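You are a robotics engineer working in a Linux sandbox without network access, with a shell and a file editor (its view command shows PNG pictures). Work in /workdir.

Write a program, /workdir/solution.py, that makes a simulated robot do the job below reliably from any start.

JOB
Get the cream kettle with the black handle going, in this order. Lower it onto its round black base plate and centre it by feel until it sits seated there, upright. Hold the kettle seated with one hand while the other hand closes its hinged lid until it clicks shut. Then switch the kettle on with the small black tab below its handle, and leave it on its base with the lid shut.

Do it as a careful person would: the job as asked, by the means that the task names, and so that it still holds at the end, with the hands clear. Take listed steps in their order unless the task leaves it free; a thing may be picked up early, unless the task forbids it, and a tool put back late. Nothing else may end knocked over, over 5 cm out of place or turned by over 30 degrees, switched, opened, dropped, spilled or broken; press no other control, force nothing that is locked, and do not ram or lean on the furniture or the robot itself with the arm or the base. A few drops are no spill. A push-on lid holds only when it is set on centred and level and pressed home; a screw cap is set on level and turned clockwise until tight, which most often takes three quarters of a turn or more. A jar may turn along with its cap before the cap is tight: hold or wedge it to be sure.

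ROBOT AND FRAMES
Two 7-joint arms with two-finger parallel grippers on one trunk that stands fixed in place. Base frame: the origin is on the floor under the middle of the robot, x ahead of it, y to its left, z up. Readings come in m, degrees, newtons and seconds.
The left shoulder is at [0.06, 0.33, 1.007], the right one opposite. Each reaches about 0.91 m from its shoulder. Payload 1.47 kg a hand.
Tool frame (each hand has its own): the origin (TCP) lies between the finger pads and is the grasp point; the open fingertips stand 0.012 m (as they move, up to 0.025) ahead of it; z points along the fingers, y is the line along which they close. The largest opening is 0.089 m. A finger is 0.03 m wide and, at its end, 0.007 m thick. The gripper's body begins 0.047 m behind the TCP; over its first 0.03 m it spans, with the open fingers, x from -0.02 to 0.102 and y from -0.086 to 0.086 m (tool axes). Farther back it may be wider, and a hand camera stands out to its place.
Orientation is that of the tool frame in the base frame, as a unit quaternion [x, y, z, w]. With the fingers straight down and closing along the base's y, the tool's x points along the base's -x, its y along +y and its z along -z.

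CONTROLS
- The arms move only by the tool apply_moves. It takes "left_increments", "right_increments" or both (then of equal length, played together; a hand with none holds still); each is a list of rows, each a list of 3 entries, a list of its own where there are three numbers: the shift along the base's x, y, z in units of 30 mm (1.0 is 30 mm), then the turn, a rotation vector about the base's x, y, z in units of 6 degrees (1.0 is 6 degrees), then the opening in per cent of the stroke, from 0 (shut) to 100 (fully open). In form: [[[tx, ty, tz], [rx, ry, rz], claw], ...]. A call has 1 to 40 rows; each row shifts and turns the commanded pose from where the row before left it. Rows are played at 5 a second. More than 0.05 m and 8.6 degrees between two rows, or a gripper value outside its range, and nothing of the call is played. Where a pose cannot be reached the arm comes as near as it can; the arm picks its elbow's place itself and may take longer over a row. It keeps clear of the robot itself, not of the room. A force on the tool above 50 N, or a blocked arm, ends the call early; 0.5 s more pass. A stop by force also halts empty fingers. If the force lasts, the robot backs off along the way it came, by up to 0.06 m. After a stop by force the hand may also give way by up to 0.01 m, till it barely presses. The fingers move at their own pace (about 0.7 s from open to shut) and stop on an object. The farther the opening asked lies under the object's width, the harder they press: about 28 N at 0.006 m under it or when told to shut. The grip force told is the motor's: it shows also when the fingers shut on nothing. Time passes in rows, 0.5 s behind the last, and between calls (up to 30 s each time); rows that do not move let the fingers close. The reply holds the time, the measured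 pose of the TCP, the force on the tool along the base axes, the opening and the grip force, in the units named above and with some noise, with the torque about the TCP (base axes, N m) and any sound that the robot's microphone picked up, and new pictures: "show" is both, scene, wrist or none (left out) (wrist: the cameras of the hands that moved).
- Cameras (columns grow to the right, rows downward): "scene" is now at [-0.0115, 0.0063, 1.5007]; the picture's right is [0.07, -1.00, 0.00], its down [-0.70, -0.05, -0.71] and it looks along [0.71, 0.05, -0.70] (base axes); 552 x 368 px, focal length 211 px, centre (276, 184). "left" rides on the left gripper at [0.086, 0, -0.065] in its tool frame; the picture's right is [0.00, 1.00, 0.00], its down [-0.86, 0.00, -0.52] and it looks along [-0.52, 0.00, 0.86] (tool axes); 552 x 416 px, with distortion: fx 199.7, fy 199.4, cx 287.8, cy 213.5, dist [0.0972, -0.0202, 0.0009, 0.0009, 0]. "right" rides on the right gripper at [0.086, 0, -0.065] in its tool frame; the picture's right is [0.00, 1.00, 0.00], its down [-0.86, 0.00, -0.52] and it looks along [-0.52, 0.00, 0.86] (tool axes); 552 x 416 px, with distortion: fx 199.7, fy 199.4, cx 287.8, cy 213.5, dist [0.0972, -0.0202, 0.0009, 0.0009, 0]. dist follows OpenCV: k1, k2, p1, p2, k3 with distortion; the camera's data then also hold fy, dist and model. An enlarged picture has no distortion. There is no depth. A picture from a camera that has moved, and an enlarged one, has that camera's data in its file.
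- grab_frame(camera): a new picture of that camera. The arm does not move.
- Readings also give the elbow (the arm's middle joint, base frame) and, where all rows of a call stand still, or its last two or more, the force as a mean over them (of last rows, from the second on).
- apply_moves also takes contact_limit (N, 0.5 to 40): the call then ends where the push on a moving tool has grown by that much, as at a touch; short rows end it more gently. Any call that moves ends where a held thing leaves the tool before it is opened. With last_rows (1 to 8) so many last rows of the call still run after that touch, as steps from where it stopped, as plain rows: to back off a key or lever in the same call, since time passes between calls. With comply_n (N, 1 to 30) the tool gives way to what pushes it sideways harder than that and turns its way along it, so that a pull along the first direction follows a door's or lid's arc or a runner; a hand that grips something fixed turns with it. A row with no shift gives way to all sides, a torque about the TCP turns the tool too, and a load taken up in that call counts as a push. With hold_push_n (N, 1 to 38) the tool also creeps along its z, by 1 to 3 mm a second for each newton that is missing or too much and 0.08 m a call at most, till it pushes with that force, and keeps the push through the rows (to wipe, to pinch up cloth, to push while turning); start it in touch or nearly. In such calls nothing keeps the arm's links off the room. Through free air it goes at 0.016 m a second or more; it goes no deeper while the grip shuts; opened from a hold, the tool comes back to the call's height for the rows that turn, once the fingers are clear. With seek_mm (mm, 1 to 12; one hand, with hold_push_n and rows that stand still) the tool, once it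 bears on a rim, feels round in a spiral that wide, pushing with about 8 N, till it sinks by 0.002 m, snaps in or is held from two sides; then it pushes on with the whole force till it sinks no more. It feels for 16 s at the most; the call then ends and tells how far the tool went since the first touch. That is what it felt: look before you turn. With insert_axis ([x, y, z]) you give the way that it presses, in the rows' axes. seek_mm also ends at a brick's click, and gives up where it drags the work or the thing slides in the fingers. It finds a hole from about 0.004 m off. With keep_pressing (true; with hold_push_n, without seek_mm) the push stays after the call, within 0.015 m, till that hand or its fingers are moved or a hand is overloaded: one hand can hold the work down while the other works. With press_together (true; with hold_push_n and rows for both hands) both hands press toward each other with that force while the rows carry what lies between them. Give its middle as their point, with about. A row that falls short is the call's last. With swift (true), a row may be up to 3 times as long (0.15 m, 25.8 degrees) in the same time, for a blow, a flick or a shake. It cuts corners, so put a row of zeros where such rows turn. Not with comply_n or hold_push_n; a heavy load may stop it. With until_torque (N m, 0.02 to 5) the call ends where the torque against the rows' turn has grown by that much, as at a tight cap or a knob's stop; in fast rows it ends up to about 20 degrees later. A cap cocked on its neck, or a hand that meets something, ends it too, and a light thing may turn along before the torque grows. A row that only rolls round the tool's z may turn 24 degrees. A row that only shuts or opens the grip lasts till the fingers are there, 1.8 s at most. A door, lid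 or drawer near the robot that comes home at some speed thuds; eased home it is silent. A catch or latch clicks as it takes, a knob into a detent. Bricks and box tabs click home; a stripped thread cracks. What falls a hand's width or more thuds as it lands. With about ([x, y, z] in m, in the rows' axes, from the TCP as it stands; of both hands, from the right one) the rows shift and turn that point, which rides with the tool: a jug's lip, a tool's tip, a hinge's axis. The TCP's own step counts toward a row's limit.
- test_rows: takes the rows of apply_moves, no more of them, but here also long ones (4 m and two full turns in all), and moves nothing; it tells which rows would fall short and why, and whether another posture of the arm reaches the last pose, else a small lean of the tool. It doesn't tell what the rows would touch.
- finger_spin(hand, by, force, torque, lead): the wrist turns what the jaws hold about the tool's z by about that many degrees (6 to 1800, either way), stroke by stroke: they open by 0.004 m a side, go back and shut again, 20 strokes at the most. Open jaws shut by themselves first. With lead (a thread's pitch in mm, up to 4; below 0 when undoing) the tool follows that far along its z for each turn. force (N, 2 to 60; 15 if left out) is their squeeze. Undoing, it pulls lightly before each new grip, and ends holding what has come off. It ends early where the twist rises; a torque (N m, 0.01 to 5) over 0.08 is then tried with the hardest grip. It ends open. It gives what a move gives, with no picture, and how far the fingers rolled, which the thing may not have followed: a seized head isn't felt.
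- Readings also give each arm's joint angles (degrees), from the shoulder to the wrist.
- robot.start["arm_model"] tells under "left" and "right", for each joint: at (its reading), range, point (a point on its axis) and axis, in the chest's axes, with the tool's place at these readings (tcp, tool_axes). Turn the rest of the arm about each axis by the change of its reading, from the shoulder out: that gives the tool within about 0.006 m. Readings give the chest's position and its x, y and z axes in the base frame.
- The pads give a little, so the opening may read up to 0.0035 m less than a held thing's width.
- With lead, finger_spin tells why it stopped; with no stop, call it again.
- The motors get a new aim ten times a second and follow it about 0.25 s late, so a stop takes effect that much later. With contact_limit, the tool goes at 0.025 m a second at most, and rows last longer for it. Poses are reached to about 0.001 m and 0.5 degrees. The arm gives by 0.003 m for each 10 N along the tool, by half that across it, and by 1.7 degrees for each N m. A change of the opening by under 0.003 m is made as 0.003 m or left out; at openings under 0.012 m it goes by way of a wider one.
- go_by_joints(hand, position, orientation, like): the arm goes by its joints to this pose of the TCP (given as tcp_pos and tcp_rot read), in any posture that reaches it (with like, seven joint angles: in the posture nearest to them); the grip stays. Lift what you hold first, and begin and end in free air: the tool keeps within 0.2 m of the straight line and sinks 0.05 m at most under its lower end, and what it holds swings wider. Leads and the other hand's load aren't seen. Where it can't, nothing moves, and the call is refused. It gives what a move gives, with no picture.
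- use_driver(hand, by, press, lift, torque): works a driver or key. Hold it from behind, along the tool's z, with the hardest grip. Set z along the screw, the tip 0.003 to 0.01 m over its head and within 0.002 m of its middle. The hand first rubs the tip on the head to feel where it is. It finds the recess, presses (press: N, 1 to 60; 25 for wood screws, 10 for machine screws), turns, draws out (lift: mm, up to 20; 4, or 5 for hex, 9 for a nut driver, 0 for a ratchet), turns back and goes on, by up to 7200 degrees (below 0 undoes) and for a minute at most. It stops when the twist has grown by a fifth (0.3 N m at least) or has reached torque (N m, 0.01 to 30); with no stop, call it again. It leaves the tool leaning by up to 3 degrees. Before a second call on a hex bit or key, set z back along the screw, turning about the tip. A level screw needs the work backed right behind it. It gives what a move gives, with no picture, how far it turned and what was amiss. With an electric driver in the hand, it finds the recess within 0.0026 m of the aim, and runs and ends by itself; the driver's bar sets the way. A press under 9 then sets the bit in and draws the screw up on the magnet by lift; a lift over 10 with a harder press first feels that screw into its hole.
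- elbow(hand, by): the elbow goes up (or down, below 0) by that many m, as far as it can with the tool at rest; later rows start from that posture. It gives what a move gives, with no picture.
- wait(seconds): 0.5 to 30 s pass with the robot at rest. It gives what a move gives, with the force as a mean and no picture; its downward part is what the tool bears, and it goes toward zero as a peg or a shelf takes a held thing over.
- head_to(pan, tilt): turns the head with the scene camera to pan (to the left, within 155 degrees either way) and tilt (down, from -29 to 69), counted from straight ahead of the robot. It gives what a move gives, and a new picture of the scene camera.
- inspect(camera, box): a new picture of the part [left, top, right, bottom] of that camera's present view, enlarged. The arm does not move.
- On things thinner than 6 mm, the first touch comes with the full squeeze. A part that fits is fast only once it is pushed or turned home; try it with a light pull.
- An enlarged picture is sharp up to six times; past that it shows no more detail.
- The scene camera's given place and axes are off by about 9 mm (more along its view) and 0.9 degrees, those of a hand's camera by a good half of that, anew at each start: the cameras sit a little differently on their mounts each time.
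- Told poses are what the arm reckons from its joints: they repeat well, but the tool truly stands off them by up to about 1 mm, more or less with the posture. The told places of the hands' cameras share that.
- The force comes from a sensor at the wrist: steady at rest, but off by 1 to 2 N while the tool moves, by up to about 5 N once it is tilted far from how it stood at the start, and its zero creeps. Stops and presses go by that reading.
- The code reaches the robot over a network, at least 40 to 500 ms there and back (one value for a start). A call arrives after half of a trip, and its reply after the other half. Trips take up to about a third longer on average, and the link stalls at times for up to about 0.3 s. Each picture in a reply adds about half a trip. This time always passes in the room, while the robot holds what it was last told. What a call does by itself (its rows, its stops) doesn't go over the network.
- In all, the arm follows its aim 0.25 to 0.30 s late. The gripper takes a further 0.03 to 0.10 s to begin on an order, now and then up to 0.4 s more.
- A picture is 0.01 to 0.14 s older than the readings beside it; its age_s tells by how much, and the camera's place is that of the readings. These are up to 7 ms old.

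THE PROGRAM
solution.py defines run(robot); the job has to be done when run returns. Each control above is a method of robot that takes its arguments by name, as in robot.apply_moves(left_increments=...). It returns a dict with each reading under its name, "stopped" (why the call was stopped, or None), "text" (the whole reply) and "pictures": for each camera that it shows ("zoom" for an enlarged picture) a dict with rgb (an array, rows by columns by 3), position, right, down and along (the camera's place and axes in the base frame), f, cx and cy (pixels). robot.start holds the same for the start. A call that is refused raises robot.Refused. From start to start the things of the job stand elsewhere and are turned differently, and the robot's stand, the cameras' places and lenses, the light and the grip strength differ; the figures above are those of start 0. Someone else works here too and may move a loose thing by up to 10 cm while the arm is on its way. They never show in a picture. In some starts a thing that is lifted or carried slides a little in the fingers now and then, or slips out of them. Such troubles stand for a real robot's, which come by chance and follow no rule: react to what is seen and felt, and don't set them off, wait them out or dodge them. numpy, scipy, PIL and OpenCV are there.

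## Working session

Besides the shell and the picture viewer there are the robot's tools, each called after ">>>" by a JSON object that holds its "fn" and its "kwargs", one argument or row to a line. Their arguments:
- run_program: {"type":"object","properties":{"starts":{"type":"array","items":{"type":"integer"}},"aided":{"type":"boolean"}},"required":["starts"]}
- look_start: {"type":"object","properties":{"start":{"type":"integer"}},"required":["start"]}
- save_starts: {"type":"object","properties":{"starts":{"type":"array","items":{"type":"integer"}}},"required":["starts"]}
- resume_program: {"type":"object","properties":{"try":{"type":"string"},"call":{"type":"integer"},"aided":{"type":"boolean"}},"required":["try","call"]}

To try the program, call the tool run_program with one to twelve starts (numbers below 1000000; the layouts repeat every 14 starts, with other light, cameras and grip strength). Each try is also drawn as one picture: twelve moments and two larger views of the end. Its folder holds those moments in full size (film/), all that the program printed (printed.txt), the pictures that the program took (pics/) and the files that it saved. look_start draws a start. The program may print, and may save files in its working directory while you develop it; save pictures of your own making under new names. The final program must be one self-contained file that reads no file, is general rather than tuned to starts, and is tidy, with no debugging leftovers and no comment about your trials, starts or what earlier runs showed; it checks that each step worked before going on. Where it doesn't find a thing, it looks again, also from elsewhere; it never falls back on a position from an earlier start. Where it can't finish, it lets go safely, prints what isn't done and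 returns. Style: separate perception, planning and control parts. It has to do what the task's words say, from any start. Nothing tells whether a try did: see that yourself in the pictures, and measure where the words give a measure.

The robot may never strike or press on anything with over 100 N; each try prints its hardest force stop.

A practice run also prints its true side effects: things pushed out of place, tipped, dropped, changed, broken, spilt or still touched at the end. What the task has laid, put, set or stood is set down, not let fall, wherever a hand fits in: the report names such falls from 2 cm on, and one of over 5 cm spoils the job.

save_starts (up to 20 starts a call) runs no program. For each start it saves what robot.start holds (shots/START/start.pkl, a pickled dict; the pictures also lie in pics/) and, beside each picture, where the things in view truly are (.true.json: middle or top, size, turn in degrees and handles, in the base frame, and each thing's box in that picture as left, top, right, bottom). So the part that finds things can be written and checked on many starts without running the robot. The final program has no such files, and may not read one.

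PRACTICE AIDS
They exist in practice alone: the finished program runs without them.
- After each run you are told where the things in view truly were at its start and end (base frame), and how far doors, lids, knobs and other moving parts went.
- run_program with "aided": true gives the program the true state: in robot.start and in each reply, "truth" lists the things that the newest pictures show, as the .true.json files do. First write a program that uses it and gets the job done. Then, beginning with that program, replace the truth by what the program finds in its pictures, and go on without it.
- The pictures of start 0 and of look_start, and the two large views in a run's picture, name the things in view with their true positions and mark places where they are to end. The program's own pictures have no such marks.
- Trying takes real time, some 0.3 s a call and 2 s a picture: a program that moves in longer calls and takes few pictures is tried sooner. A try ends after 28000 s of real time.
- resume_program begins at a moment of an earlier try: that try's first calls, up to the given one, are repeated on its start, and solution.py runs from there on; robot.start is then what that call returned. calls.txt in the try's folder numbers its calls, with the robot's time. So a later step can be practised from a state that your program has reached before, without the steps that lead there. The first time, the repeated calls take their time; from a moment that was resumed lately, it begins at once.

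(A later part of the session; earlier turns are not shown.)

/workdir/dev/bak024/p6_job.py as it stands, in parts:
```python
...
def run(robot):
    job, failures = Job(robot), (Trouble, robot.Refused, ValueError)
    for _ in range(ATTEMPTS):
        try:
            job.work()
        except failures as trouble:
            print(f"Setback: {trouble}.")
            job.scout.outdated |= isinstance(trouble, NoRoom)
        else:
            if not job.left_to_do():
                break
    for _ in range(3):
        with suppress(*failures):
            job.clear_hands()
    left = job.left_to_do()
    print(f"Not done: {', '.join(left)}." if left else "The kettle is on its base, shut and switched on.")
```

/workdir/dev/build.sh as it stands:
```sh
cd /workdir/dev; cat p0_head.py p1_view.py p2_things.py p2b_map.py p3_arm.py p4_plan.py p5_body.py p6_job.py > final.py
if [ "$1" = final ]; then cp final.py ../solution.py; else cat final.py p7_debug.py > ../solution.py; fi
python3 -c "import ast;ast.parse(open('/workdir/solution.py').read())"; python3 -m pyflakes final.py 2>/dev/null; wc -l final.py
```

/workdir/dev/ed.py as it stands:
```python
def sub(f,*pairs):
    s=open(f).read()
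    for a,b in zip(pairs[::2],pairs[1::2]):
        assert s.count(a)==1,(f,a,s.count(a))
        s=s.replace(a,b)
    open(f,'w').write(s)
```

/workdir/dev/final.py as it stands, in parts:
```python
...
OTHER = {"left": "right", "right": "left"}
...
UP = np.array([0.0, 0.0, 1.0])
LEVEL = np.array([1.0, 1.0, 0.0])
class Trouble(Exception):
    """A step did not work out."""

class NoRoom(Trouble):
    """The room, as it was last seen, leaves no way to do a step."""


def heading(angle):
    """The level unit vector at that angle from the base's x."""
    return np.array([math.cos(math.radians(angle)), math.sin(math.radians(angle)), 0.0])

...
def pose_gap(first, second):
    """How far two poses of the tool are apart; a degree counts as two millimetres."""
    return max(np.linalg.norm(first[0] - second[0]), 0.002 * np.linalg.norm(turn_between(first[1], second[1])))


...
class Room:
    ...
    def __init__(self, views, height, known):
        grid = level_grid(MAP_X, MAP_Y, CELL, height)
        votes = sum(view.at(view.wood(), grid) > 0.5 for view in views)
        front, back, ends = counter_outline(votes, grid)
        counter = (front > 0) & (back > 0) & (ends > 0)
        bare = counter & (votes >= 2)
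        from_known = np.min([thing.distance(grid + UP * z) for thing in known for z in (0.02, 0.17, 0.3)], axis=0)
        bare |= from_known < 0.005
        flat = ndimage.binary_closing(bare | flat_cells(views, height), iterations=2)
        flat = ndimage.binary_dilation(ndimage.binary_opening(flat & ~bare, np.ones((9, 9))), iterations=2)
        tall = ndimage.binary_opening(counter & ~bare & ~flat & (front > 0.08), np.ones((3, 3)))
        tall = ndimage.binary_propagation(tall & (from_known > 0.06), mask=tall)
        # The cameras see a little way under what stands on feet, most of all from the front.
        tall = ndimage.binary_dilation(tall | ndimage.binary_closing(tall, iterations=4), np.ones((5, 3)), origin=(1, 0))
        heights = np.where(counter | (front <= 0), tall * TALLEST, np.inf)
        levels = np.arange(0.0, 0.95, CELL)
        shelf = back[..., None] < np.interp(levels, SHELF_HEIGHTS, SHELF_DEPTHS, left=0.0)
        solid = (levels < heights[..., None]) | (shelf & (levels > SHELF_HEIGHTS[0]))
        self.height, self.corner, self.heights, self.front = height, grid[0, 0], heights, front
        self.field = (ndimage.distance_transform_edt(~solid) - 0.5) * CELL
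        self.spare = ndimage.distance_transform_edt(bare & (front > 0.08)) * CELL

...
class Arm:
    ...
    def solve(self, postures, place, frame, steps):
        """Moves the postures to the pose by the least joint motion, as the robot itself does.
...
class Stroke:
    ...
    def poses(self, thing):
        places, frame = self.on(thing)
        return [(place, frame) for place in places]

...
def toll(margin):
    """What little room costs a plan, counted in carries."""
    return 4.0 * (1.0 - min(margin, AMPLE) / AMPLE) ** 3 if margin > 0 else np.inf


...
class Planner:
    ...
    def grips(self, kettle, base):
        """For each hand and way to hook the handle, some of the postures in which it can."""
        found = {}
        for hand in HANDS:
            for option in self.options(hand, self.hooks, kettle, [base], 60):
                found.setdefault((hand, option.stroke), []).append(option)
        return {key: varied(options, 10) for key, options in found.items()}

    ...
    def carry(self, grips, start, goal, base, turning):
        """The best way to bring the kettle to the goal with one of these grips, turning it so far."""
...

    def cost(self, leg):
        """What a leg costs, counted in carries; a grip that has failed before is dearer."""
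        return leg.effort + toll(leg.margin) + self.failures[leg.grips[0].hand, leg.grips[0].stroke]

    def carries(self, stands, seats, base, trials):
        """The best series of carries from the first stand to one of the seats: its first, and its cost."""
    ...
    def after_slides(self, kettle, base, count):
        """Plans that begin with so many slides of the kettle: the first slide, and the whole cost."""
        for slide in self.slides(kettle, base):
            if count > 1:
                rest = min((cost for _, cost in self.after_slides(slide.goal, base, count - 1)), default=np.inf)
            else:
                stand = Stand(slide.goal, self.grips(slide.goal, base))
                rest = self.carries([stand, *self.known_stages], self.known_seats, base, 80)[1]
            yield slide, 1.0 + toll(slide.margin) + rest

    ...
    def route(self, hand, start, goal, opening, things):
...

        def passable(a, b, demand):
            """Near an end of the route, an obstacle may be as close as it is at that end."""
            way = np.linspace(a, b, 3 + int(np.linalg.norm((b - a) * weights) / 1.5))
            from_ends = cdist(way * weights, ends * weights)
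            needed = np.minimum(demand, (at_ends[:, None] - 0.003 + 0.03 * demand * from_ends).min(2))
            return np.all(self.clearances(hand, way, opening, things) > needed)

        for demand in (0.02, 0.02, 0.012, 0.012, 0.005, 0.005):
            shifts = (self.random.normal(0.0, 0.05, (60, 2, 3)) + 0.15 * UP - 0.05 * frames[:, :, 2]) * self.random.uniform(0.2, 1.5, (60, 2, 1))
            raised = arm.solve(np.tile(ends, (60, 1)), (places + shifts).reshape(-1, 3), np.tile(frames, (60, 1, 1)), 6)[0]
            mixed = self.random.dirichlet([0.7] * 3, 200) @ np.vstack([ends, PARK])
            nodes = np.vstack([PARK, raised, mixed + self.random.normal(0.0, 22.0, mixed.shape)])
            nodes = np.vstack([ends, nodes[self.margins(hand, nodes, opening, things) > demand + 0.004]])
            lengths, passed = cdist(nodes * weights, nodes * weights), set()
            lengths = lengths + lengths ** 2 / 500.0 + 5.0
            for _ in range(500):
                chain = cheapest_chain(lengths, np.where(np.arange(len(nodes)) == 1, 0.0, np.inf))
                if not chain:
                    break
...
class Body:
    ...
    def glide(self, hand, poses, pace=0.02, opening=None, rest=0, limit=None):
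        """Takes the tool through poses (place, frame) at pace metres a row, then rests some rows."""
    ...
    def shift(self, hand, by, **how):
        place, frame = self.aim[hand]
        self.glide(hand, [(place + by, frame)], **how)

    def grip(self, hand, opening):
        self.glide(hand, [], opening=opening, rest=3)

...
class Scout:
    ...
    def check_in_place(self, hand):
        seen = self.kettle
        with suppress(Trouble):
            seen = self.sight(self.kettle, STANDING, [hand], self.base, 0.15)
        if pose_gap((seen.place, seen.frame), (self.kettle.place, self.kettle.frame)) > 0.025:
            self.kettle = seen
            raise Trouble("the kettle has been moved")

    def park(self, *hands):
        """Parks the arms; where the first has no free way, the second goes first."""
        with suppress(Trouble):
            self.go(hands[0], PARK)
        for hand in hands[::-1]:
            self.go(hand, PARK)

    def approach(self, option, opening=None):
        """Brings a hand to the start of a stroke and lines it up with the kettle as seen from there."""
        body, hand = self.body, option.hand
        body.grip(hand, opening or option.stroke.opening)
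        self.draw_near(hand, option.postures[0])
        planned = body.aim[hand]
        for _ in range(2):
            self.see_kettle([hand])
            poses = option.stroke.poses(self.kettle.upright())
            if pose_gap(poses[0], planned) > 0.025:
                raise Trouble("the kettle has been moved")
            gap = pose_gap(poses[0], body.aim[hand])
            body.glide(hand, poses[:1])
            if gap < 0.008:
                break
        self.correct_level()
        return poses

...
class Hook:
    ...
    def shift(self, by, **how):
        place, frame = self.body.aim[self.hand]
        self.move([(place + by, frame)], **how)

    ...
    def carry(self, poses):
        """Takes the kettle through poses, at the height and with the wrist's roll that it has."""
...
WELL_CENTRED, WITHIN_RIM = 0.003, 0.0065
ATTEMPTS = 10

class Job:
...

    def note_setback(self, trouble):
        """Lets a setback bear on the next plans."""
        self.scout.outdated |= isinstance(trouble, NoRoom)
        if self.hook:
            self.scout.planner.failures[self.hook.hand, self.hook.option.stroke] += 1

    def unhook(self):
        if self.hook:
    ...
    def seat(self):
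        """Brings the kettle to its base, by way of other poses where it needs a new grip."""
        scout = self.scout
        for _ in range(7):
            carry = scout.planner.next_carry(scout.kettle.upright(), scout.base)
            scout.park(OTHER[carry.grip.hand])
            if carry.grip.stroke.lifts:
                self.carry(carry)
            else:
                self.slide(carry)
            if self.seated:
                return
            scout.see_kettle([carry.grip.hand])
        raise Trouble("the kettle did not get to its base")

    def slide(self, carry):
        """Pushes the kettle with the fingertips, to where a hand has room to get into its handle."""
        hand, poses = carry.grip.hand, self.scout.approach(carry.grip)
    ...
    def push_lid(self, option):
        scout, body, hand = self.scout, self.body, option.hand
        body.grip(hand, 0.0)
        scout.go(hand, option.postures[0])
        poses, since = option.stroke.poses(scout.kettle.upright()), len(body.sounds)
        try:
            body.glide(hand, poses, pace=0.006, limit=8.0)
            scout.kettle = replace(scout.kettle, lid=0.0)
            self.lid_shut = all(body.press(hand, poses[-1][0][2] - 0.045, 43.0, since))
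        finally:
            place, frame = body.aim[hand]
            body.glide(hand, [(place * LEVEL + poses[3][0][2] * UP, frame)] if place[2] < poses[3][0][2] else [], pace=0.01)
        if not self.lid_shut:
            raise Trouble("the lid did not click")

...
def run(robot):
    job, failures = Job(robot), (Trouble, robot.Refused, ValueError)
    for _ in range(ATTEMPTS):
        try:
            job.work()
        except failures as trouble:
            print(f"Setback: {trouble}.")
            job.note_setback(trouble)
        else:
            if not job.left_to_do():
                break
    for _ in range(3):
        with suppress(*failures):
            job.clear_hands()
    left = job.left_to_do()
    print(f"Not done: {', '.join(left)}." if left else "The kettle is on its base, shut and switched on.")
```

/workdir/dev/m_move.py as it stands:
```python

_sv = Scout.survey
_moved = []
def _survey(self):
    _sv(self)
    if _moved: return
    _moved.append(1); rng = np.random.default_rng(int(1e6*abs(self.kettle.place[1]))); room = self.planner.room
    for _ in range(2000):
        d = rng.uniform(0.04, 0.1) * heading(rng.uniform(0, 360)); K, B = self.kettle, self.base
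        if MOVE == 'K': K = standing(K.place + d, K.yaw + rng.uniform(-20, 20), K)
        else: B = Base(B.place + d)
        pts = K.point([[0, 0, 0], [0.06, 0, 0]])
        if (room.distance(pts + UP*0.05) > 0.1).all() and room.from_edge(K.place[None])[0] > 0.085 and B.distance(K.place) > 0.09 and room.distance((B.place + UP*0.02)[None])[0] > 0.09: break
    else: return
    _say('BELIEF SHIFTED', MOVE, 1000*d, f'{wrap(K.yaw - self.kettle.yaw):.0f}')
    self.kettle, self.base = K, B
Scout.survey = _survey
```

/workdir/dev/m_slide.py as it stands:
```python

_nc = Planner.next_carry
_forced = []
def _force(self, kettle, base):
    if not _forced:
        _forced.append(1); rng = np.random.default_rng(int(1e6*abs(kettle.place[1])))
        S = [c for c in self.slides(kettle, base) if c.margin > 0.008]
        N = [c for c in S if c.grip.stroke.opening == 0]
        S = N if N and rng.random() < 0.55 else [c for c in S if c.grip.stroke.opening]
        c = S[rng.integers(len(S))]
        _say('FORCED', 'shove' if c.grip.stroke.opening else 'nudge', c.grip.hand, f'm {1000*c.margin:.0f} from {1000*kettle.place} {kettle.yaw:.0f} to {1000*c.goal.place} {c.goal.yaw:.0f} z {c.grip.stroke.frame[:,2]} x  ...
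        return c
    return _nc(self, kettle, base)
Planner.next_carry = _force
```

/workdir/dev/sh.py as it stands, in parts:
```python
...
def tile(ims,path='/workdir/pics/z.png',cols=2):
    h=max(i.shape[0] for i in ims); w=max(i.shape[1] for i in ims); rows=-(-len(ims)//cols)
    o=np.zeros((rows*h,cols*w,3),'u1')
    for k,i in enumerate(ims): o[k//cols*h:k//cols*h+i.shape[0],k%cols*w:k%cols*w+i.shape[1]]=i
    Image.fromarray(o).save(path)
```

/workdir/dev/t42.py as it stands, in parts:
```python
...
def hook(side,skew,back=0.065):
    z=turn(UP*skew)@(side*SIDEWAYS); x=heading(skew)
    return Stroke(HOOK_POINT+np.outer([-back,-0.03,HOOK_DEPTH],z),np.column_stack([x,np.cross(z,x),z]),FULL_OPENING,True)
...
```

```bash
cd /workdir/dev; mkdir -p bak027; cp p*.py bak027/; cat ed.py; cat > /tmp/e.py <<'EOF'
from ed import sub
sub('p0_head.py', '''class NoRoom(Trouble):
    """The room, as it was last seen, leaves no way to do a step."""
''', '''class NoRoom(Trouble):
    """The room, as it was last seen, leaves no way to do a step."""


class Moved(Trouble):
    """The kettle is no longer where a step was planned for it."""
''')
sub('p6_job.py',
'''            self.kettle = seen
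            raise Trouble("the kettle has been moved")''',
'''            self.kettle = seen
            raise Moved("the kettle has been moved")''',
'''            if pose_gap(poses[0], planned) > 0.025:
                raise Trouble("the kettle has been moved")''',
'''            if pose_gap(poses[0], planned) > 0.025:
                raise Moved("the kettle has been moved")''',
'ATTEMPTS = 10', 'ATTEMPTS = 15',
'''    def note_setback(self, trouble):
        """Lets a setback bear on the next plans."""
        self.scout.outdated |= isinstance(trouble, NoRoom)
        if self.hook:
            self.scout.planner.failures[self.hook.hand, self.hook.option.stroke] += 1

''', '',
'''            scout.park(OTHER[carry.grip.hand])
            if carry.grip.stroke.lifts:
                self.carry(carry)
            else:
                self.slide(carry)
            if self.seated:
''', '''            scout.park(OTHER[carry.grip.hand])
            try:
                if carry.grip.stroke.lifts:
                    self.carry(carry)
                else:
                    self.slide(carry)
            except Trouble as trouble:
                if not isinstance(trouble, Moved):
                    scout.planner.note_failure(carry.grip)
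                raise
            if self.seated:
''',
'''            job.note_setback(trouble)
''', '''            job.scout.outdated |= isinstance(trouble, NoRoom)
''',
'''            place, frame = body.aim[hand]
            body.glide(hand, [(place * LEVEL + poses[3][0][2] * UP, frame)] if place[2] < poses[3][0][2] else [], pace=0.01)
''', '''            rise = poses[3][0][2] - body.aim[hand][0][2]
            if rise > 0:
                body.shift(hand, rise * UP, pace=0.01)
''')
sub('p4_plan.py',
'''    def cost(self, leg):
        """What a leg costs, counted in carries; a grip that has failed before is dearer."""
        return leg.effort + toll(leg.margin) + self.failures[leg.grips[0].hand, leg.grips[0].stroke]
''', '''    def note_failure(self, grip):
        """Makes a grip that has not worked dearer in later plans."""
        self.failures[grip.hand, grip.stroke] += 1

    def cost(self, leg):
        """What a leg costs, counted in carries."""
        return leg.effort + toll(leg.margin) + self.failures[leg.grips[0].hand, leg.grips[0].stroke]
''',
'yield slide, 1.0 + toll(slide.margin) + rest', 'yield slide, 1.0 + toll(slide.margin) + self.failures[slide.grip.hand, slide.grip.stroke] + rest',
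'''        for demand in (0.02, 0.02, 0.012, 0.012, 0.005, 0.005):
            shifts = (self.random.normal(0.0, 0.05, (60, 2, 3)) + 0.15 * UP - 0.05 * frames[:, :, 2]) * self.random.uniform(0.2, 1.5, (60, 2, 1))
            raised = arm.solve(np.tile(ends, (60, 1)), (places + shifts).reshape(-1, 3), np.tile(frames, (60, 1, 1)), 6)[0]
''', '''        for demand in (0.02, 0.02, 0.012, 0.012, 0.005, 0.005, 0.005, 0.005):
            shifts = self.random.normal(0.0, 0.05, (60, 2, 3)) + 0.15 * UP - 0.05 * frames[:, :, 2]
            above = places + shifts * self.random.uniform(0.2, 1.5, (60, 2, 1))
            raised = arm.solve(np.tile(ends, (60, 1)), above.reshape(-1, 3), np.tile(frames, (60, 1, 1)), 6)[0]
''')
sub('p2b_map.py',
'''        tall = ndimage.binary_dilation(tall | ndimage.binary_closing(tall, iterations=4), np.ones((5, 3)), origin=(1, 0))
''', '''        tall |= ndimage.binary_closing(tall, iterations=4)
        tall = ndimage.binary_dilation(tall, np.ones((5, 3)), origin=(1, 0))
''', 'self.height, self.corner, self.heights, self.front = height, grid[0, 0], heights, front',
'self.height, self.corner, self.front = height, grid[0, 0], front')
EOF
cp /tmp/e.py e_tmp.py; python3 e_tmp.py; bash build.sh; awk 'length>120 {print FILENAME": "FNR": "length}' p[0-6]*.py | grep -v p4_old; awk 'length>112' final.py | wc -l; bash lg.sh 027 15 200 | head -80
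```

```text
def sub(f,*pairs):
    s=open(f).read()
    for a,b in zip(pairs[::2],pairs[1::2]):
        assert s.count(a)==1,(f,a,s.count(a))
        s=s.replace(a,b)
    open(f,'w').write(s)
1930 final.py
13
[43 t71] survey  K [ 537.9 -148.3  857.8] yaw -43.1 tilt 0.0 B [ 622.8 -510.2  859.7] sup B388/0.88 B147/0.40 B65/0.16 B14/0.04 (19s)
[43 t71] BELIEF SHIFTED K [-49.7 -15.2   0. ] -3
[43 t71] next_carry right lifts False m 25 -> [ 449.7 -166.2  857.8] -126 (114s)
[53 t110] check_in_place TROUBLE the kettle has been moved
[53 t110] slide TROUBLE the kettle has been moved
Setback: the kettle has been moved.
[57 t116] see_kettle  K [ 538.4 -147.5  858.4] yaw -43.6 tilt 0.2 B [ 622.8 -510.2  859.7] sup K107/0.82 K69/0.66 K119/0.93 K116/0.90 
[59 t118] see_base  K [ 538.4 -147.5  858.4] yaw -43.6 tilt 0.2 B [ 623.6 -510.   858.3] sup B72/1.00 
[59 t118] next_carry right lifts False m 25 -> [ 512.2 -156.5  858.4] -99 (87s)
[66 t156] check_in_place right [ 531.2 -197.8 1282.6] K [ 538.4 -147.5  858.4] yaw -43.6 tilt 0.2 B [ 623.6 -510.   858.3] sup K185/0.84 
[72 t160] check_in_place right [ 572.1 -193.6 1233.9] K [ 538.4 -147.5  858.4] yaw -43.6 tilt 0.2 B [ 623.6 -510.   858.3] sup K186/0.90 
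[78 t166] see_kettle  K [ 537.7 -147.   859.3] yaw -43.3 tilt 0.2 B [ 623.6 -510.   858.3] sup K163/0.88 
[86 t182] slide F [0.3 0.2 0.4] 
[89 t183] see_kettle  K [ 505.3 -172.1  859. ] yaw -96.0 tilt 0.1 B [ 623.6 -510.   859.3] sup K182/0.88 
[89 t183] next_carry right lifts True m 9 -> [ 600.  -120.   859.7] -160 
   [99] REFUSED go_by_joints it found no way there; nothing moved
Setback: the right arm refused a way.
[107 t210] see_kettle  K [ 505.  -174.8  858.9] yaw -99.0 tilt 0.4 B [ 623.6 -510.   859.3] sup K134/0.86 
[109 t211] see_base  K [ 505.  -174.8  858.9] yaw -99.0 tilt 0.4 B [ 623.9 -510.4  857.9] sup B71/0.99 
[109 t211] next_carry right lifts True m 10 -> [ 600.  -120.   859.7] -160 
[116 t221] check_in_place right [ 388.  -353.6 1214.6] K [ 505.  -174.8  858.9] yaw -99.0 tilt 0.4 B [ 623.9 -510.4  857.9] sup K172/0.91 
[120 t224] check_in_place right [ 398.6 -358.4 1159.7] K [ 505.  -174.8  858.9] yaw -99.0 tilt 0.4 B [ 623.9 -510.4  857.9] sup K146/0.88 
   [125] REFUSED go_by_joints it found no way there; nothing moved
Setback: the right arm refused a way.
[133 t238] see_kettle  K [ 505.3 -175.1  858.2] yaw -99.0 tilt 0.3 B [ 623.9 -510.4  857.9] sup K139/0.90 
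[135 t240] see_base  K [ 505.3 -175.1  858.2] yaw -99.0 tilt 0.3 B [ 624.  -510.5  857.9] sup B72/1.00 
[135 t240] next_carry right lifts True m 10 -> [ 600.  -120.   859.7] -160 
   [140] HOP 20 mm right [5.2, -51.5, 20.5, 118.2, -32.8, 71.2, -146.6] -> [   4.  -57.   27.  131.  -40.   59. -152.] got [   8.  -55.   26.  130.  -44.   61. -149.]
   [141] HOP 93 mm right [8.3, -55.3, 25.7, 130.4, -43.6, 61.2, -149.2] -> [   6.  -64.   36.  148.  -52.   43. -157.] got [  24.  -54.   28.  146.  -67.   58. -148.]
Setback: the right arm took another posture.
[147 t255] see_kettle  K [ 505.3 -174.9  858.3] yaw -98.9 tilt 0.4 B [ 624.  -510.5  857.9] sup K139/0.90 
[149 t257] see_base  K [ 505.3 -174.9  858.3] yaw -98.9 tilt 0.4 B [ 624.1 -510.4  857.8] sup B71/0.99 
[149 t257] next_carry right lifts True m 10 -> [ 600.  -120.   859.7] -160 
[156 t266] check_in_place right [ 387.8 -366.  1211.8] K [ 505.3 -174.9  858.3] yaw -98.9 tilt 0.4 B [ 624.1 -510.4  857.8] sup K179/0.89 
[160 t269] check_in_place right [ 401.5 -364.8 1146. ] K [ 505.3 -174.9  858.3] yaw -98.9 tilt 0.4 B [ 624.1 -510.4  857.8] sup K169/0.90 
[167 t276] see_kettle  K [ 505.2 -174.8  858.9] yaw -99.0 tilt 0.4 B [ 624.1 -510.4  857.8] sup K168/0.85 
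[169 t281] enter F [0. 0. 0.] T [-0.03, -0.05, -0.08] q [ -21.  -19.   45.  164. -144.   58.  -96.] gap 0.4 
[175 t293] see_kettle  K [ 508.  -175.4  899.6] yaw -100.5 tilt 2.0 B [ 624.1 -510.4  858.9] sup K110/0.76 
[175 t293] lift F [ -0.1   0.2 -13.8] T [-1.03, -0.06, -0.1] q [ -18.  -28.   40.  162. -144.   47.  -94.] gap 4.0 
[184 t313] carry F [  0.8  -0.8 -12.8] T [-0.46, 0.88, 0.01] q [   9.   41.   53.  103.  -90.  134. -127.] gap 4.0 
[192 t325] set_down F [ 0.5 -1.   1.1] T [0.11, 0.05, 0.01] q [  10.   46.   52.  102.  -90.  134. -120.] gap 0.0 
[194 t330] withdraw F [ 0.7 -0.7  0.9] T [0.11, 0.03, 0.0] q [  20.   51.   50.   93.  -88.  139. -121.] gap 0.6 
[197 t331] see_kettle  K [ 601.7 -120.6  858.9] yaw -159.7 tilt 0.0 B [ 624.1 -510.4  858.9] sup K78/0.90 
[197 t331] next_carry right lifts True m 19 -> [ 622.8 -510.2  875.7] 104 
Setback: the right arm has no free way.
[206 t353] see_kettle  K [ 600.1 -120.   857.6] yaw -159.9 tilt 0.7 B [ 624.1 -510.4  858.9] sup K97/0.92 
[208 t355] see_base  K [ 600.1 -120.   857.6] yaw -159.9 tilt 0.7 B [ 624.3 -510.7  857.5] sup B71/0.99 
[208 t355] next_carry right lifts True m 19 -> [ 622.8 -510.2  875.7] 104 
[214 t362] check_in_place right [ 352.3 -199.9 1215. ] K [ 600.1 -120.   857.6] yaw -159.9 tilt 0.7 B [ 624.3 -510.7  857.5] sup K95/0.90 
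[219 t366] check_in_place right [ 352.4 -178.7 1189.5] K [ 600.1 -120.   857.6] yaw -159.9 tilt 0.7 B [ 624.3 -510.7  857.5] sup K93/0.89 
   [224] HOP 18 mm right [24.5, 30.9, -47.2, 92.7, 72.7, 142.5, 90.5] -> [ 30.  49. -68.  95.  95. 152. 134.] got [ 27.  45. -63.  95.  91. 148. 134.]
[228 t377] see_kettle  K [ 599.6 -119.3  858.2] yaw -159.8 tilt 0.5 B [ 624.3 -510.7  857.5] sup K152/0.88 
[230 t382] enter F [0. 0. 0.] T [-0.18, -0.05, 0.06] q [ 42.  55. -65. 104. 100. 143. 127.] gap 0.6 
[236 t394] see_kettle  K [ 597.7 -117.8  898.8] yaw -158.4 tilt 0.9 B [ 624.3 -510.7  858.2] sup K112/0.75 
[236 t394] lift F [ -0.3   0.  -13.8] T [-0.34, 0.95, 0.03] q [ 43.  50. -67. 104. 100. 144. 128.] gap 4.0 
[245 t423] carry F [ -0.9   0.1 -14.8] T [0.98, 0.08, -0.18] q [ 69.  37. -92. 145. 152.  79. 136.] gap 3.9 
[256 t435] see_both False K [ 622.1 -510.5  898.2] yaw 104.2 tilt 0.7 B [ 624.3 -510.7  858.2] sup K96/0.66 B24/0.32 
[267 t448] see_both True K [ 621.7 -509.8  900.8] yaw 105.1 tilt 1.4 B [ 624.6 -513.   858.3] sup K90/0.63 B43/0.91 
[268 t450] carry F [ -0.7   0.1 -14.8] T [1.01, 0.03, -0.21] q [ 68.  37. -91. 144. 153.  77. 136.] gap 4.0 
[276 t461] set_down F [-1.   0.4 -0.7] T [-0.03, 0.01, -0.2] q [ 64.  39. -85. 144. 156.  80. 132.] gap 0.0 
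[281 t462] see_both True K [ 625.5 -513.7  874. ] yaw 102.6 tilt 0.0 B [ 624.  -511.9  857.8] sup K94/0.64 B36/0.95 
[283 t469] withdraw F [-1.1  0.  -0.9] T [-0.02, 0.03, -0.17] q [ 72.  38. -97. 156. 150.  87. 131.] gap 1.1 
[283 t469] hold_and_shut 25 left
   [286] HOP 19 mm right [80.3, 26.5, -105.8, 139.6, 144.6, 108.9, 118.4] -> [ 77.  11. -96. 122. 148. 134.  97.] got [ 78.   7. -96. 122. 143. 132.  94.]
[292 t491] go right [   0.  -35.    0.   75.    0.  110. -135.] off 1 (6s)
[302 t499] check_in_place left [ 445.1 -371.8 1048.9] K [ 625.5 -513.7  874. ] yaw 102.6 tilt 0.0 B [ 624.  -511.9  857.8] sup K121/0.79 
[306 t502] check_in_place left [ 500.3 -359.3 1031.8] K [ 625.5 -513.7  874. ] yaw 102.6 tilt 0.0 B [ 624.  -511.9  857.8] sup K140/0.82 
   [307] HOP 13 mm left [11.0, 80.4, 83.3, 81.7, 0.2, -7.9, -108.3] -> [  9.  94.  91.  75.  -2.  -6. -92.] got [  9.  92.  92.  75.   6.  -6. -99.]
[310 t506] see_kettle  K [ 624.9 -513.6  875.8] yaw 102.8 tilt 0.3 B [ 624.  -511.9  857.8] sup K156/0.84 
[313 t514] check_hold 0.0228 F [1.8 0.5 1.2] 
   [331] heard click
[331 t546] press (np.True_, True) right [ 619.1 -521.  1128.9] F [-0.2 -1.6  9.1] 
[332 t548] check_hold 0.0228 F [1.6 0.2 1.5] 
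[352 t575] check_in_place right [ 586.  -423.5 1218.1] K [ 624.9 -513.6  875.8] yaw 102.8 tilt 0.3 B [ 624.  -511.9  857.8] sup K131/0.80 
[356 t578] check_in_place right [ 637.6 -414.7 1156.1] K [ 624.9 -513.6  875.8] yaw 102.8 tilt 0.3 B [ 624.  -511.9  857.8] sup K110/0.80 
[360 t582] see_kettle  K [ 625.4 -513.4  875.8] yaw 102.8 tilt 0.2 B [ 624.  -511.9  857.8] sup K49/0.96 
   [374] heard click
[374 t602] press (np.True_, True) right [ 707.1 -431.7  921. ] F [-0.2 -0.5  1.6] 
[386 t619] press (np.False_, False) right [ 707.5 -431.8  923.3] F [ 0.1 -0.5  0.4] 
[393 t631] see_kettle  K [ 626.2 -514.1  873.4] yaw 102.4 tilt 0.1 B [ 624.  -511.9  857.8] sup K69/0.68 
```

```bash
cd /workdir/dev; bash build.sh; sed 's/rng.random() < 0.55/rng.random() < 0.0/' m_slide.py >> ../solution.py; tail -12 ../solution.py | cut -c1-140
```

```text
1930 final.py
_forced = []
def _force(self, kettle, base):
    if not _forced:
        _forced.append(1); rng = np.random.default_rng(int(1e6*abs(kettle.place[1])))
        S = [c for c in self.slides(kettle, base) if c.margin > 0.008]
        N = [c for c in S if c.grip.stroke.opening == 0]
        S = N if N and rng.random() < 0.0 else [c for c in S if c.grip.stroke.opening]
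        c = S[rng.integers(len(S))]
        _say('FORCED', 'shove' if c.grip.stroke.opening else 'nudge', c.grip.hand, f'm {1000*c.margin:.0f} from {1000*kettle.place} {kettle.
        return c
    return _nc(self, kettle, base)
Planner.next_carry = _force
```

>>> {"fn": "run_program", "kwargs": {
  "starts": [14,16,17,19,23,25]
}}

```text
start 14: the program ran to its end; ended at 563 s after 376 calls; force stops 0; side effects: none; picture: runs/028_start14/film.png
truly, at the start (base frame, m): kettle middle [0.492, 0.107, 0.958], turned 172.0 degrees; kettle base top [0.869, 0.089, 0.877], turned -95.0 degrees; kettle lid middle [0.47, 0.109, 1.116], turned to 82.0 degrees (shut 0.0, open 82.0); kettle switch middle [0.482, 0.206, 0.882], turned to 0.0 degrees (shut 0.0, open 14.0); microwave power dial middle [0.51, 0.427, 1.054], turned to 180.0 degrees (shut 0.0, open 180.0); microwave timer dial middle [0.51, 0.427, 0.957], turned to 0.0 degrees (shut 0.0, open 300.0)
truly, at the end (base frame, m): kettle middle [0.845, 0.073, 0.974], turned -142.0 degrees; kettle lid middle [0.868, 0.09, 1.075], turned to -0.0 degrees (shut 0.0, open 82.0); kettle switch middle [0.768, 0.133, 0.889], turned to 14.0 degrees (shut 0.0, open 14.0); microwave power dial middle [0.51, 0.427, 1.054], turned to 180.0 degrees (shut 0.0, open 180.0)
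truly, parts that move: kettle lid turns from 0 (shut) to 82 (open) degrees: 82 at the start, -0 to 82 on the way, -0 at the end; kettle switch turns from 0 (shut) to 14 (open) degrees: 0 at the start, 0 to 14 on the way, 14 at the end; microwave power dial turns from 0 (shut) to 180 (open) degrees: 180 at the start, 180 to 180 on the way, 180 at the end; microwave timer dial turns from 0 (shut) to 300 (open) degrees: 0 at the start, 0 to 0 on the way, 0 at the end; coffee machine lid turns from 0 (shut) to 100 (open) degrees: -0 at the start, -0 to -0 on the way, -0 at the end; coffee machine switch turns from -7 (shut) to 7 (open) degrees: -7 at the start, -7 to -7 on the way, -7 at the end; microwave door turns from 0 (shut) to 100 (open) degrees: 0 at the start, 0 to 0 on the way, 0 at the end
Setback: the left arm has no free way.
The kettle is on its base, shut and switched on.

start 16: the program ran to its end; ended at 334 s after 239 calls; force stops 0; side effects: none; picture: runs/028_start16/film.png
truly, at the start (base frame, m): kettle middle [0.508, -0.02, 0.958], turned -86.0 degrees; kettle base top [0.677, 0.271, 0.877], turned 177.0 degrees; kettle lid middle [0.51, -0.042, 1.116], turned to 82.0 degrees (shut 0.0, open 82.0); kettle switch middle [0.414, -0.051, 0.882], turned to 0.0 degrees (shut 0.0, open 14.0); coffee machine lid middle [0.758, -0.22, 1.166], turned to -0.0 degrees (shut 0.0, open 100.0); tea towel middle [0.478, -0.271, 0.863], its own corners [[0.402, -0.381, 0.861], [0.409, -0.382, 0.863], [0.408, -0.374, 0.864], [0.405, -0.372, 0.866]], 27% lying open; microwave power dial middle [0.511, 0.426, 1.054], turned to 180.0 degrees (shut 0.0, open 180.0); coffee jug middle [0.691, -0.22, 0.966], turned 180.0 degrees
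truly, at the end (base frame, m): kettle middle [0.679, 0.238, 0.974], turned -86.0 degrees; kettle lid middle [0.678, 0.266, 1.075], turned to -0.0 degrees (shut 0.0, open 82.0); kettle switch middle [0.585, 0.208, 0.889], turned to 14.0 degrees (shut 0.0, open 14.0); microwave power dial middle [0.511, 0.426, 1.054], turned to 180.0 degrees (shut 0.0, open 180.0)
truly, parts that move: kettle lid turns from 0 (shut) to 82 (open) degrees: 82 at the start, -0 to 82 on the way, -0 at the end; kettle switch turns from 0 (shut) to 14 (open) degrees: 0 at the start, 0 to 14 on the way, 14 at the end; coffee machine lid turns from 0 (shut) to 100 (open) degrees: -0 at the start, -0 to -0 on the way, -0 at the end; microwave power dial turns from 0 (shut) to 180 (open) degrees: 180 at the start, 180 to 180 on the way, 180 at the end; microwave timer dial turns from 0 (shut) to 300 (open) degrees: 0 at the start, 0 to 0 on the way, 0 at the end; coffee machine switch turns from -7 (shut) to 7 (open) degrees: -7 at the start, -7 to -7 on the way, -7 at the end; microwave door turns from 0 (shut) to 100 (open) degrees: 0 at the start, 0 to 0 on the way, 0 at the end
Setback: the left hand was stopped in row 3 (left hand): the force on the tool changed by as much as was asked.
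The kettle is on its base, shut and switched on.

start 17: the program ran to its end; ended at 534 s after 288 calls; force stops 0; side effects: none; picture: runs/028_start17/film.png
truly, at the start (base frame, m): kettle middle [0.484, -0.044, 0.958], turned 6.0 degrees; kettle base top [0.666, 0.26, 0.877], turned 102.0 degrees; kettle lid middle [0.506, -0.041, 1.116], turned to 82.0 degrees (shut 0.0, open 82.0); kettle switch middle [0.519, -0.137, 0.882], turned to 0.0 degrees (shut 0.0, open 14.0); microwave power dial middle [0.511, 0.426, 1.054], turned to 180.0 degrees (shut 0.0, open 180.0)
truly, at the end (base frame, m): kettle middle [0.687, 0.229, 0.974], turned -55.0 degrees; kettle lid middle [0.672, 0.252, 1.075], turned to -0.0 degrees (shut 0.0, open 82.0); kettle switch middle [0.623, 0.155, 0.889], turned to 14.0 degrees (shut 0.0, open 14.0); microwave power dial middle [0.511, 0.426, 1.054], turned to 180.0 degrees (shut 0.0, open 180.0)
truly, parts that move: kettle lid turns from 0 (shut) to 82 (open) degrees: 82 at the start, -0 to 82 on the way, -0 at the end; kettle switch turns from 0 (shut) to 14 (open) degrees: 0 at the start, 0 to 14 on the way, 14 at the end; microwave power dial turns from 0 (shut) to 180 (open) degrees: 180 at the start, 180 to 180 on the way, 180 at the end; coffee machine lid turns from 0 (shut) to 100 (open) degrees: -0 at the start, -0 to -0 on the way, -0 at the end; microwave timer dial turns from 0 (shut) to 300 (open) degrees: 0 at the start, 0 to 0 on the way, 0 at the end; coffee machine switch turns from -7 (shut) to 7 (open) degrees: -7 at the start, -7 to -7 on the way, -7 at the end; microwave door turns from 0 (shut) to 100 (open) degrees: 0 at the start, 0 to 0 on the way, 0 at the end
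The kettle is on its base, shut and switched on.

start 19: the program ran to its end; ended at 444 s after 230 calls; force stops 0; side effects: none; picture: runs/028_start19/film.png
truly, at the start (base frame, m): kettle middle [0.461, -0.041, 0.958], turned -29.0 degrees; kettle base top [0.785, 0.045, 0.877], turned -74.0 degrees; kettle lid middle [0.48, -0.051, 1.116], turned to 82.0 degrees (shut 0.0, open 82.0); kettle switch middle [0.435, -0.137, 0.882], turned to 0.0 degrees (shut 0.0, open 14.0); microwave power dial middle [0.511, 0.376, 1.054], turned to 180.0 degrees (shut 0.0, open 180.0); microwave timer dial middle [0.511, 0.376, 0.957], turned to 0.0 degrees (shut 0.0, open 300.0); coffee machine lid middle [0.758, -0.27, 1.166], turned to -0.0 degrees (shut 0.0, open 100.0)
truly, at the end (base frame, m): kettle middle [0.78, 0.015, 0.974], turned -101.0 degrees; kettle lid middle [0.786, 0.042, 1.075], turned to -0.0 degrees (shut 0.0, open 82.0); kettle switch middle [0.682, 0.01, 0.889], turned to 14.0 degrees (shut 0.0, open 14.0); microwave power dial middle [0.511, 0.376, 1.054], turned to 180.0 degrees (shut 0.0, open 180.0)
truly, parts that move: kettle lid turns from 0 (shut) to 82 (open) degrees: 82 at the start, -0 to 82 on the way, -0 at the end; kettle switch turns from 0 (shut) to 14 (open) degrees: 0 at the start, 0 to 14 on the way, 14 at the end; microwave power dial turns from 0 (shut) to 180 (open) degrees: 180 at the start, 180 to 180 on the way, 180 at the end; microwave timer dial turns from 0 (shut) to 300 (open) degrees: 0 at the start, 0 to 0 on the way, 0 at the end; coffee machine lid turns from 0 (shut) to 100 (open) degrees: -0 at the start, -0 to -0 on the way, -0 at the end; microwave door turns from 0 (shut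) to 100 (open) degrees: 0 at the start, 0 to 0 on the way, 0 at the end; coffee machine switch turns from -7 (shut) to 7 (open) degrees: -7 at the start, -7 to -7 on the way, -7 at the end
The kettle is on its base, shut and switched on.

start 23: the program ran to its end; ended at 448 s after 307 calls; force stops 0; side effects: none; picture: runs/028_start23/film.png
truly, at the start (base frame, m): kettle middle [0.437, 0.028, 0.958], turned -59.0 degrees; kettle base top [0.753, 0.074, 0.877], turned -37.0 degrees; kettle lid middle [0.449, 0.01, 1.116], turned to 82.0 degrees (shut 0.0, open 82.0); kettle switch middle [0.367, -0.043, 0.882], turned to 0.0 degrees (shut 0.0, open 14.0); coffee machine lid middle [0.658, -0.22, 1.166], turned to -0.0 degrees (shut 0.0, open 100.0); microwave power dial middle [0.411, 0.426, 1.054], turned to 180.0 degrees (shut 0.0, open 180.0)
truly, at the end (base frame, m): kettle middle [0.736, 0.045, 0.974], turned -118.0 degrees; kettle lid middle [0.75, 0.07, 1.075], turned to -0.0 degrees (shut 0.0, open 82.0); kettle switch middle [0.641, 0.069, 0.889], turned to 14.0 degrees (shut 0.0, open 14.0); microwave power dial middle [0.411, 0.426, 1.054], turned to 180.0 degrees (shut 0.0, open 180.0)
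truly, parts that move: kettle lid turns from 0 (shut) to 82 (open) degrees: 82 at the start, -0 to 82 on the way, -0 at the end; kettle switch turns from 0 (shut) to 14 (open) degrees: 0 at the start, 0 to 14 on the way, 14 at the end; coffee machine lid turns from 0 (shut) to 100 (open) degrees: -0 at the start, -0 to -0 on the way, -0 at the end; microwave power dial turns from 0 (shut) to 180 (open) degrees: 180 at the start, 180 to 180 on the way, 180 at the end; microwave timer dial turns from 0 (shut) to 300 (open) degrees: 0 at the start, 0 to 0 on the way, 0 at the end; coffee machine switch turns from -7 (shut) to 7 (open) degrees: -7 at the start, -7 to -7 on the way, -7 at the end; microwave door turns from 0 (shut) to 100 (open) degrees: 0 at the start, 0 to 0 on the way, 0 at the end
Setback: the left hand was stopped in row 3 (left hand): the force on the tool changed by as much as was asked.
The kettle is on its base, shut and switched on.

start 25: the program ran to its end; ended at 655 s after 403 calls; force stops 0; side effects: none; picture: runs/028_start25/film.png
truly, at the start (base frame, m): kettle middle [0.496, 0.174, 0.958], turned 81.0 degrees; kettle base top [0.799, 0.039, 0.877], turned -177.0 degrees; kettle lid middle [0.499, 0.196, 1.116], turned to 82.0 degrees (shut 0.0, open 82.0); microwave power dial middle [0.511, 0.376, 1.054], turned to 180.0 degrees (shut 0.0, open 180.0)
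truly, at the end (base frame, m): kettle middle [0.776, 0.016, 0.974], turned -135.0 degrees; kettle lid middle [0.796, 0.036, 1.075], turned to -0.0 degrees (shut 0.0, open 82.0); kettle switch middle [0.692, 0.067, 0.889], turned to 14.0 degrees (shut 0.0, open 14.0); microwave power dial middle [0.511, 0.376, 1.054], turned to 180.0 degrees (shut 0.0, open 180.0)
truly, parts that move: kettle lid turns from 0 (shut) to 82 (open) degrees: 82 at the start, -0 to 82 on the way, -0 at the end; microwave power dial turns from 0 (shut) to 180 (open) degrees: 180 at the start, 180 to 180 on the way, 180 at the end; coffee machine lid turns from 0 (shut) to 100 (open) degrees: -0 at the start, -0 to -0 on the way, -0 at the end; kettle switch turns from 0 (shut) to 14 (open) degrees: 0 at the start, 0 to 14 on the way, 14 at the end; microwave timer dial turns from 0 (shut) to 300 (open) degrees: 0 at the start, 0 to 0 on the way, 0 at the end; microwave door turns from 0 (shut) to 100 (open) degrees: 0 at the start, 0 to 0 on the way, 0 at the end; coffee machine switch turns from -7 (shut) to 7 (open) degrees: -7 at the start, -7 to -7 on the way, -7 at the end; microwave turntable turns from 0 (shut) to 90 (open) degrees: 0 at the start, 0 to 0 on the way, 0 at the end
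Setback: the left hand was stopped in row 3 (left hand): the force on the tool changed by as much as was asked.
The kettle is on its base, shut and switched on.
```

```bash
cd /workdir/dev; for s in 14 16 17 19 23 25; do echo "== $s"; bash lg.sh 028 $s 220 | grep -A3 -E "FORCED|slide |STOP" | grep -E "FORCED|slide |STOP|see_kettle" | head -8 | cut -c1-200; done; cat lg.sh
```

```text
== 14
[44 t67] FORCED shove left m 25 from [523.8 102.1 860. ] 172 to [496.3 171.8 860. ] 172 z [ 0.  -0.6 -0.8] x [-0.1  0.8 -0.6]
[62 t107] see_kettle  K [523.7 102.7 859.2] yaw 172.0 tilt 0.1 B [870.8  90.2 861. ] sup K60/0.98 
[70 t120] slide F [ 0.2  0.5 -0.3] 
[73 t121] see_kettle  K [501.9 164.6 859.5] yaw 175.3 tilt 0.0 B [870.8  90.2 859.2] sup K91/0.96 
== 16
[43 t57] FORCED shove left m 25 from [507.2  10.2 858.3] -86 to [581.8   2.3 858.3] -86 z [ 0.1  0.6 -0.8] x [-0.1 -0.8 -0.6]
[60 t91] see_kettle  K [507.   10.6 859.4] yaw -85.8 tilt 0.3 B [679.2 271.5 859.4] sup K143/0.79 
   [65] STOP stopped in row 3 (left hand): the force on the tool changed by as much as was asked; the commanded pose now lies on the row's line, as far along as the tool got
[66 t101] slide TROUBLE the left hand was stopped in row 3 (left hand): the force on the tool changed by as much as was asked
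[72 t107] see_kettle  K [538.8   6.3 862. ] yaw -87.8 tilt 0.9 B [679.2 271.5 859.4] sup K133/0.86 
== 17
[44 t76] FORCED shove left m 25 from [453.8 -48.8 856.7] 6 to [528.4 -40.8 856.7] 6 z [ 0.5 -0.2 -0.8] x [-0.7  0.3 -0.6]
[62 t117] see_kettle  K [453.2 -48.1 857.7] yaw 6.0 tilt 0.1 B [668.3 260.3 858.2] sup K85/0.76 
[70 t134] slide F [ 0.2 -0.5  0. ] 
[73 t135] see_kettle  K [520.1 -53.7 857.2] yaw 6.3 tilt 0.1 B [668.3 260.3 857.7] sup K95/0.79 
[83 t160] see_kettle  K [518.8 -54.8 859. ] yaw 6.5 tilt 0.1 B [668.3 260.3 857.7] sup K137/0.80 
== 19
[44 t81] FORCED shove left m 25 from [433.2 -26.6 859.8] -29 to [457.1  44.5 859.8] -29 z [ 0.1  0.6 -0.8] x [-0.2 -0.8 -0.6]
[60 t122] see_kettle  K [432.9 -26.4 860.1] yaw -29.0 tilt 0.0 B [787.7  46.2 861.4] sup K84/0.86 
[68 t139] slide F [-0.2  0.2 -0.3] 
[74 t145] see_kettle  K [464.3  25.4 860. ] yaw -39.7 tilt 0.0 B [787.7  46.2 860.1] sup K81/0.82 K65/0.66 K28/0.29 K85/0.87 
[84 t162] see_kettle  K [464.3  25.1 860. ] yaw -39.0 tilt 0.1 B [787.7  46.2 860.1] sup K116/0.85 
== 23
[41 t60] FORCED shove left m 25 from [421.5  54.  857.6] -59 to [435.9 -19.6 857.6] -59 z [ 0.6  0.  -0.8] x [-0.8 -0.1 -0.6]
[58 t96] see_kettle  K [422.1  55.  858. ] yaw -58.8 tilt 0.2 B [755.   73.5 859.4] sup K162/0.89 
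   [61] STOP stopped in row 3 (left hand): the force on the tool changed by as much as was asked; the commanded pose now lies on the row's line, as far along as the tool got
[62 t104] slide TROUBLE the left hand was stopped in row 3 (left hand): the force on the tool changed by as much as was asked
[70 t115] see_kettle  K [424.   49.  859.6] yaw -58.2 tilt 0.4 B [755.   73.5 858. ] sup K128/0.85 
== 25
[43 t70] FORCED shove left m 25 from [493.7 143.4 853.8] 81 to [454.9 207.6 853.8] 81 z [ 0.6  0.1 -0.8] x [-0.8 -0.2 -0.6]
[61 t109] see_kettle  K [491.  143.3 857. ] yaw 81.4 tilt 0.0 B [804.4  38.5 854.3] sup K50/0.98 
[69 t123] slide F [ 0.   0.  -0.2] 
[72 t124] see_kettle  K [464.9 201.9 856.8] yaw 77.1 tilt 0.0 B [804.4  38.5 857. ] sup K50/0.78 
[83 t147] see_kettle  K [465.8 199.8 858.3] yaw 71.8 tilt 0.2 B [804.4  38.5 857. ] sup K167/0.87 
   [92] STOP stopped in row 3 (left hand): the force on the tool changed by as much as was asked; the commanded pose now lies on the row's line, as far along as the tool got
[93 t160] slide TROUBLE the left hand was stopped in row 3 (left hand): the force on the tool changed by as much as was asked
[100 t168] see_kettle  K [472.7 172.5 858.9] yaw 73.1 tilt 0.5 B [804.4  38.5 859. ] sup K108/0.84 
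# usage: lg.sh RUN START [width]
grep -v "^         [lr] " /workdir/runs/$1_start$2/log.txt | grep -v " go .* off [0-3] $" | cut -c1-${3:-220}
```

```bash
cd /workdir; for s in 14 16 17 19 23 25; do echo "== $s"; awk '/FORCED/{f=1} f&&/^         [lr] /{print} /\] slide /{n++; print; if(n>=2) exit} /\] enter/{exit}' runs/028_start$s/log.txt | cut -c1-110 | head -20; done; grep -n "^65\b\|^64\b" -A1 runs/028_start16/calls.txt | cut -c1-400
```

```text
== 14
         l [519.1   6.3 950.8] aim 950.7 F [0.2 0.5 0. ]
         l [513.2  15.5 952.6] aim 950.7 F [ 2.5 -5.4  1.1]
         l [507.6  29.9 954. ] aim 950.7 F [ 2.2 -6.2  3.2]
         l [502.6  43.  954.5] aim 950.7 F [ 3.1 -6.5  3.8]
         l [496.3  56.4 954.4] aim 950.7 F [ 2.7 -6.9  2.5]
         l [491.1  70.1 954.2] aim 950.7 F [ 1.6 -7.1  4.4]
[70 t120] slide F [ 0.2  0.5 -0.3] 
         r [413.2 190.4 969.9] aim 969.7 F [ 0.1 -0.1 -0.3]
== 16
         l [410.3  19.8 951.2] aim 950.9 F [-0.3 -0.4 -0.6]
         l [422.6  17.6 952.2] aim 950.9 F [-7.5  0.9  1.8]
         l [436.7  15.3 952.7] aim 950.9 F [-8.5  0.5  3.1]
[66 t101] slide TROUBLE the left hand was stopped in row 3 (left hand): the force on the tool changed by as mu
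         l [560.6 -85.2 970.9] aim 971.1 F [-0.5 -0.3 -0.6]
== 17
         l [361.8 -16.4 949.4] aim 949.2 F [-0.1 -0.6  0.5]
         l [373.7 -16.3 950.6] aim 949.2 F [-7.9  0.8  3.4]
         l [388.9 -14.5 951. ] aim 949.2 F [-7.2 -0.1  3.1]
         l [403.6 -13.1 950.6] aim 949.2 F [-7.3 -0.2  3.5]
         l [419.9 -10.9 950.7] aim 949.2 F [-6.   0.8  2.9]
         l [433.3 -10.  950.6] aim 949.2 F [-8.6  1.1  4.2]
[70 t134] slide F [ 0.2 -0.5  0. ] 
         l [611.6 -59.6 970.6] aim 970.0 F [-0.6 -0.5  0.7]
== 19
         l [365.1 -95.7 951.7] aim 951.6 F [-0.2  0.1  0.1]
         l [366.6 -86.  953.5] aim 951.6 F [-3.9 -5.5  1. ]
         l [371.2 -73.  954.8] aim 951.6 F [-4.4 -5.5  2.8]
         l [375.6 -58.8 955. ] aim 951.6 F [-4.7 -5.7  3.2]
         l [381.1 -44.7 955.3] aim 951.6 F [-5.4 -5.   3.7]
         l [386.1 -31.2 954.8] aim 951.6 F [-5.  -5.4  3.3]
[68 t139] slide F [-0.2  0.2 -0.3] 
         l [546.  -20.  970.6] aim 971.0 F [-0.4  0.5  0.1]
== 23
         l [364.8 133.1 949.5] aim 949.4 F [-1.2  0.7  0.1]
[62 t104] slide TROUBLE the left hand was stopped in row 3 (left hand): the force on the tool changed by as mu
         l [487.2 -20.7 968.5] aim 968.4 F [-0.3  0.   0.9]
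== 25
         l [501.8  47.2 949. ] aim 948.4 F [-0.2 -0.2 -0.1]
         l [493.4  55.5 950.7] aim 948.4 F [ 2.1 -6.6  0.3]
         l [486.3  67.1 952. ] aim 948.4 F [ 2.8 -7.9  2.7]
         l [478.5  80.4 952.5] aim 948.4 F [ 2.1 -7.9  3. ]
         l [470.7  92.8 952.2] aim 948.4 F [ 2.6 -7.4  3. ]
         l [462.3 105.8 952. ] aim 948.4 F [ 2.  -7.2  3.1]
[69 t123] slide F [ 0.   0.  -0.2] 
         l [420.8 288.  946.9] aim 947.0 F [-0.7 -0.2 -0.3]
         l [421.4 277.  948.8] aim 947.0 F [-2.9  7.1  3.1]
         l [422.6 263.2 949.3] aim 947.0 F [-3.   7.8  3.9]
[93 t160] slide TROUBLE the left hand was stopped in row 3 (left hand): the force on the tool changed by as mu
64:64 97.7 s apply_moves
65:65 99.0 s apply_moves
66-66 100.8 s apply_moves
```

```bash
cd /workdir/dev; bash build.sh; (echo "MOVE='B'"; cat m_move.py) >> ../solution.py; tail -3 ../solution.py | cut -c1-140
```

```text
1930 final.py
    _say('BELIEF SHIFTED', MOVE, 1000*d, f'{wrap(K.yaw - self.kettle.yaw):.0f}')
    self.kettle, self.base = K, B
Scout.survey = _survey
```

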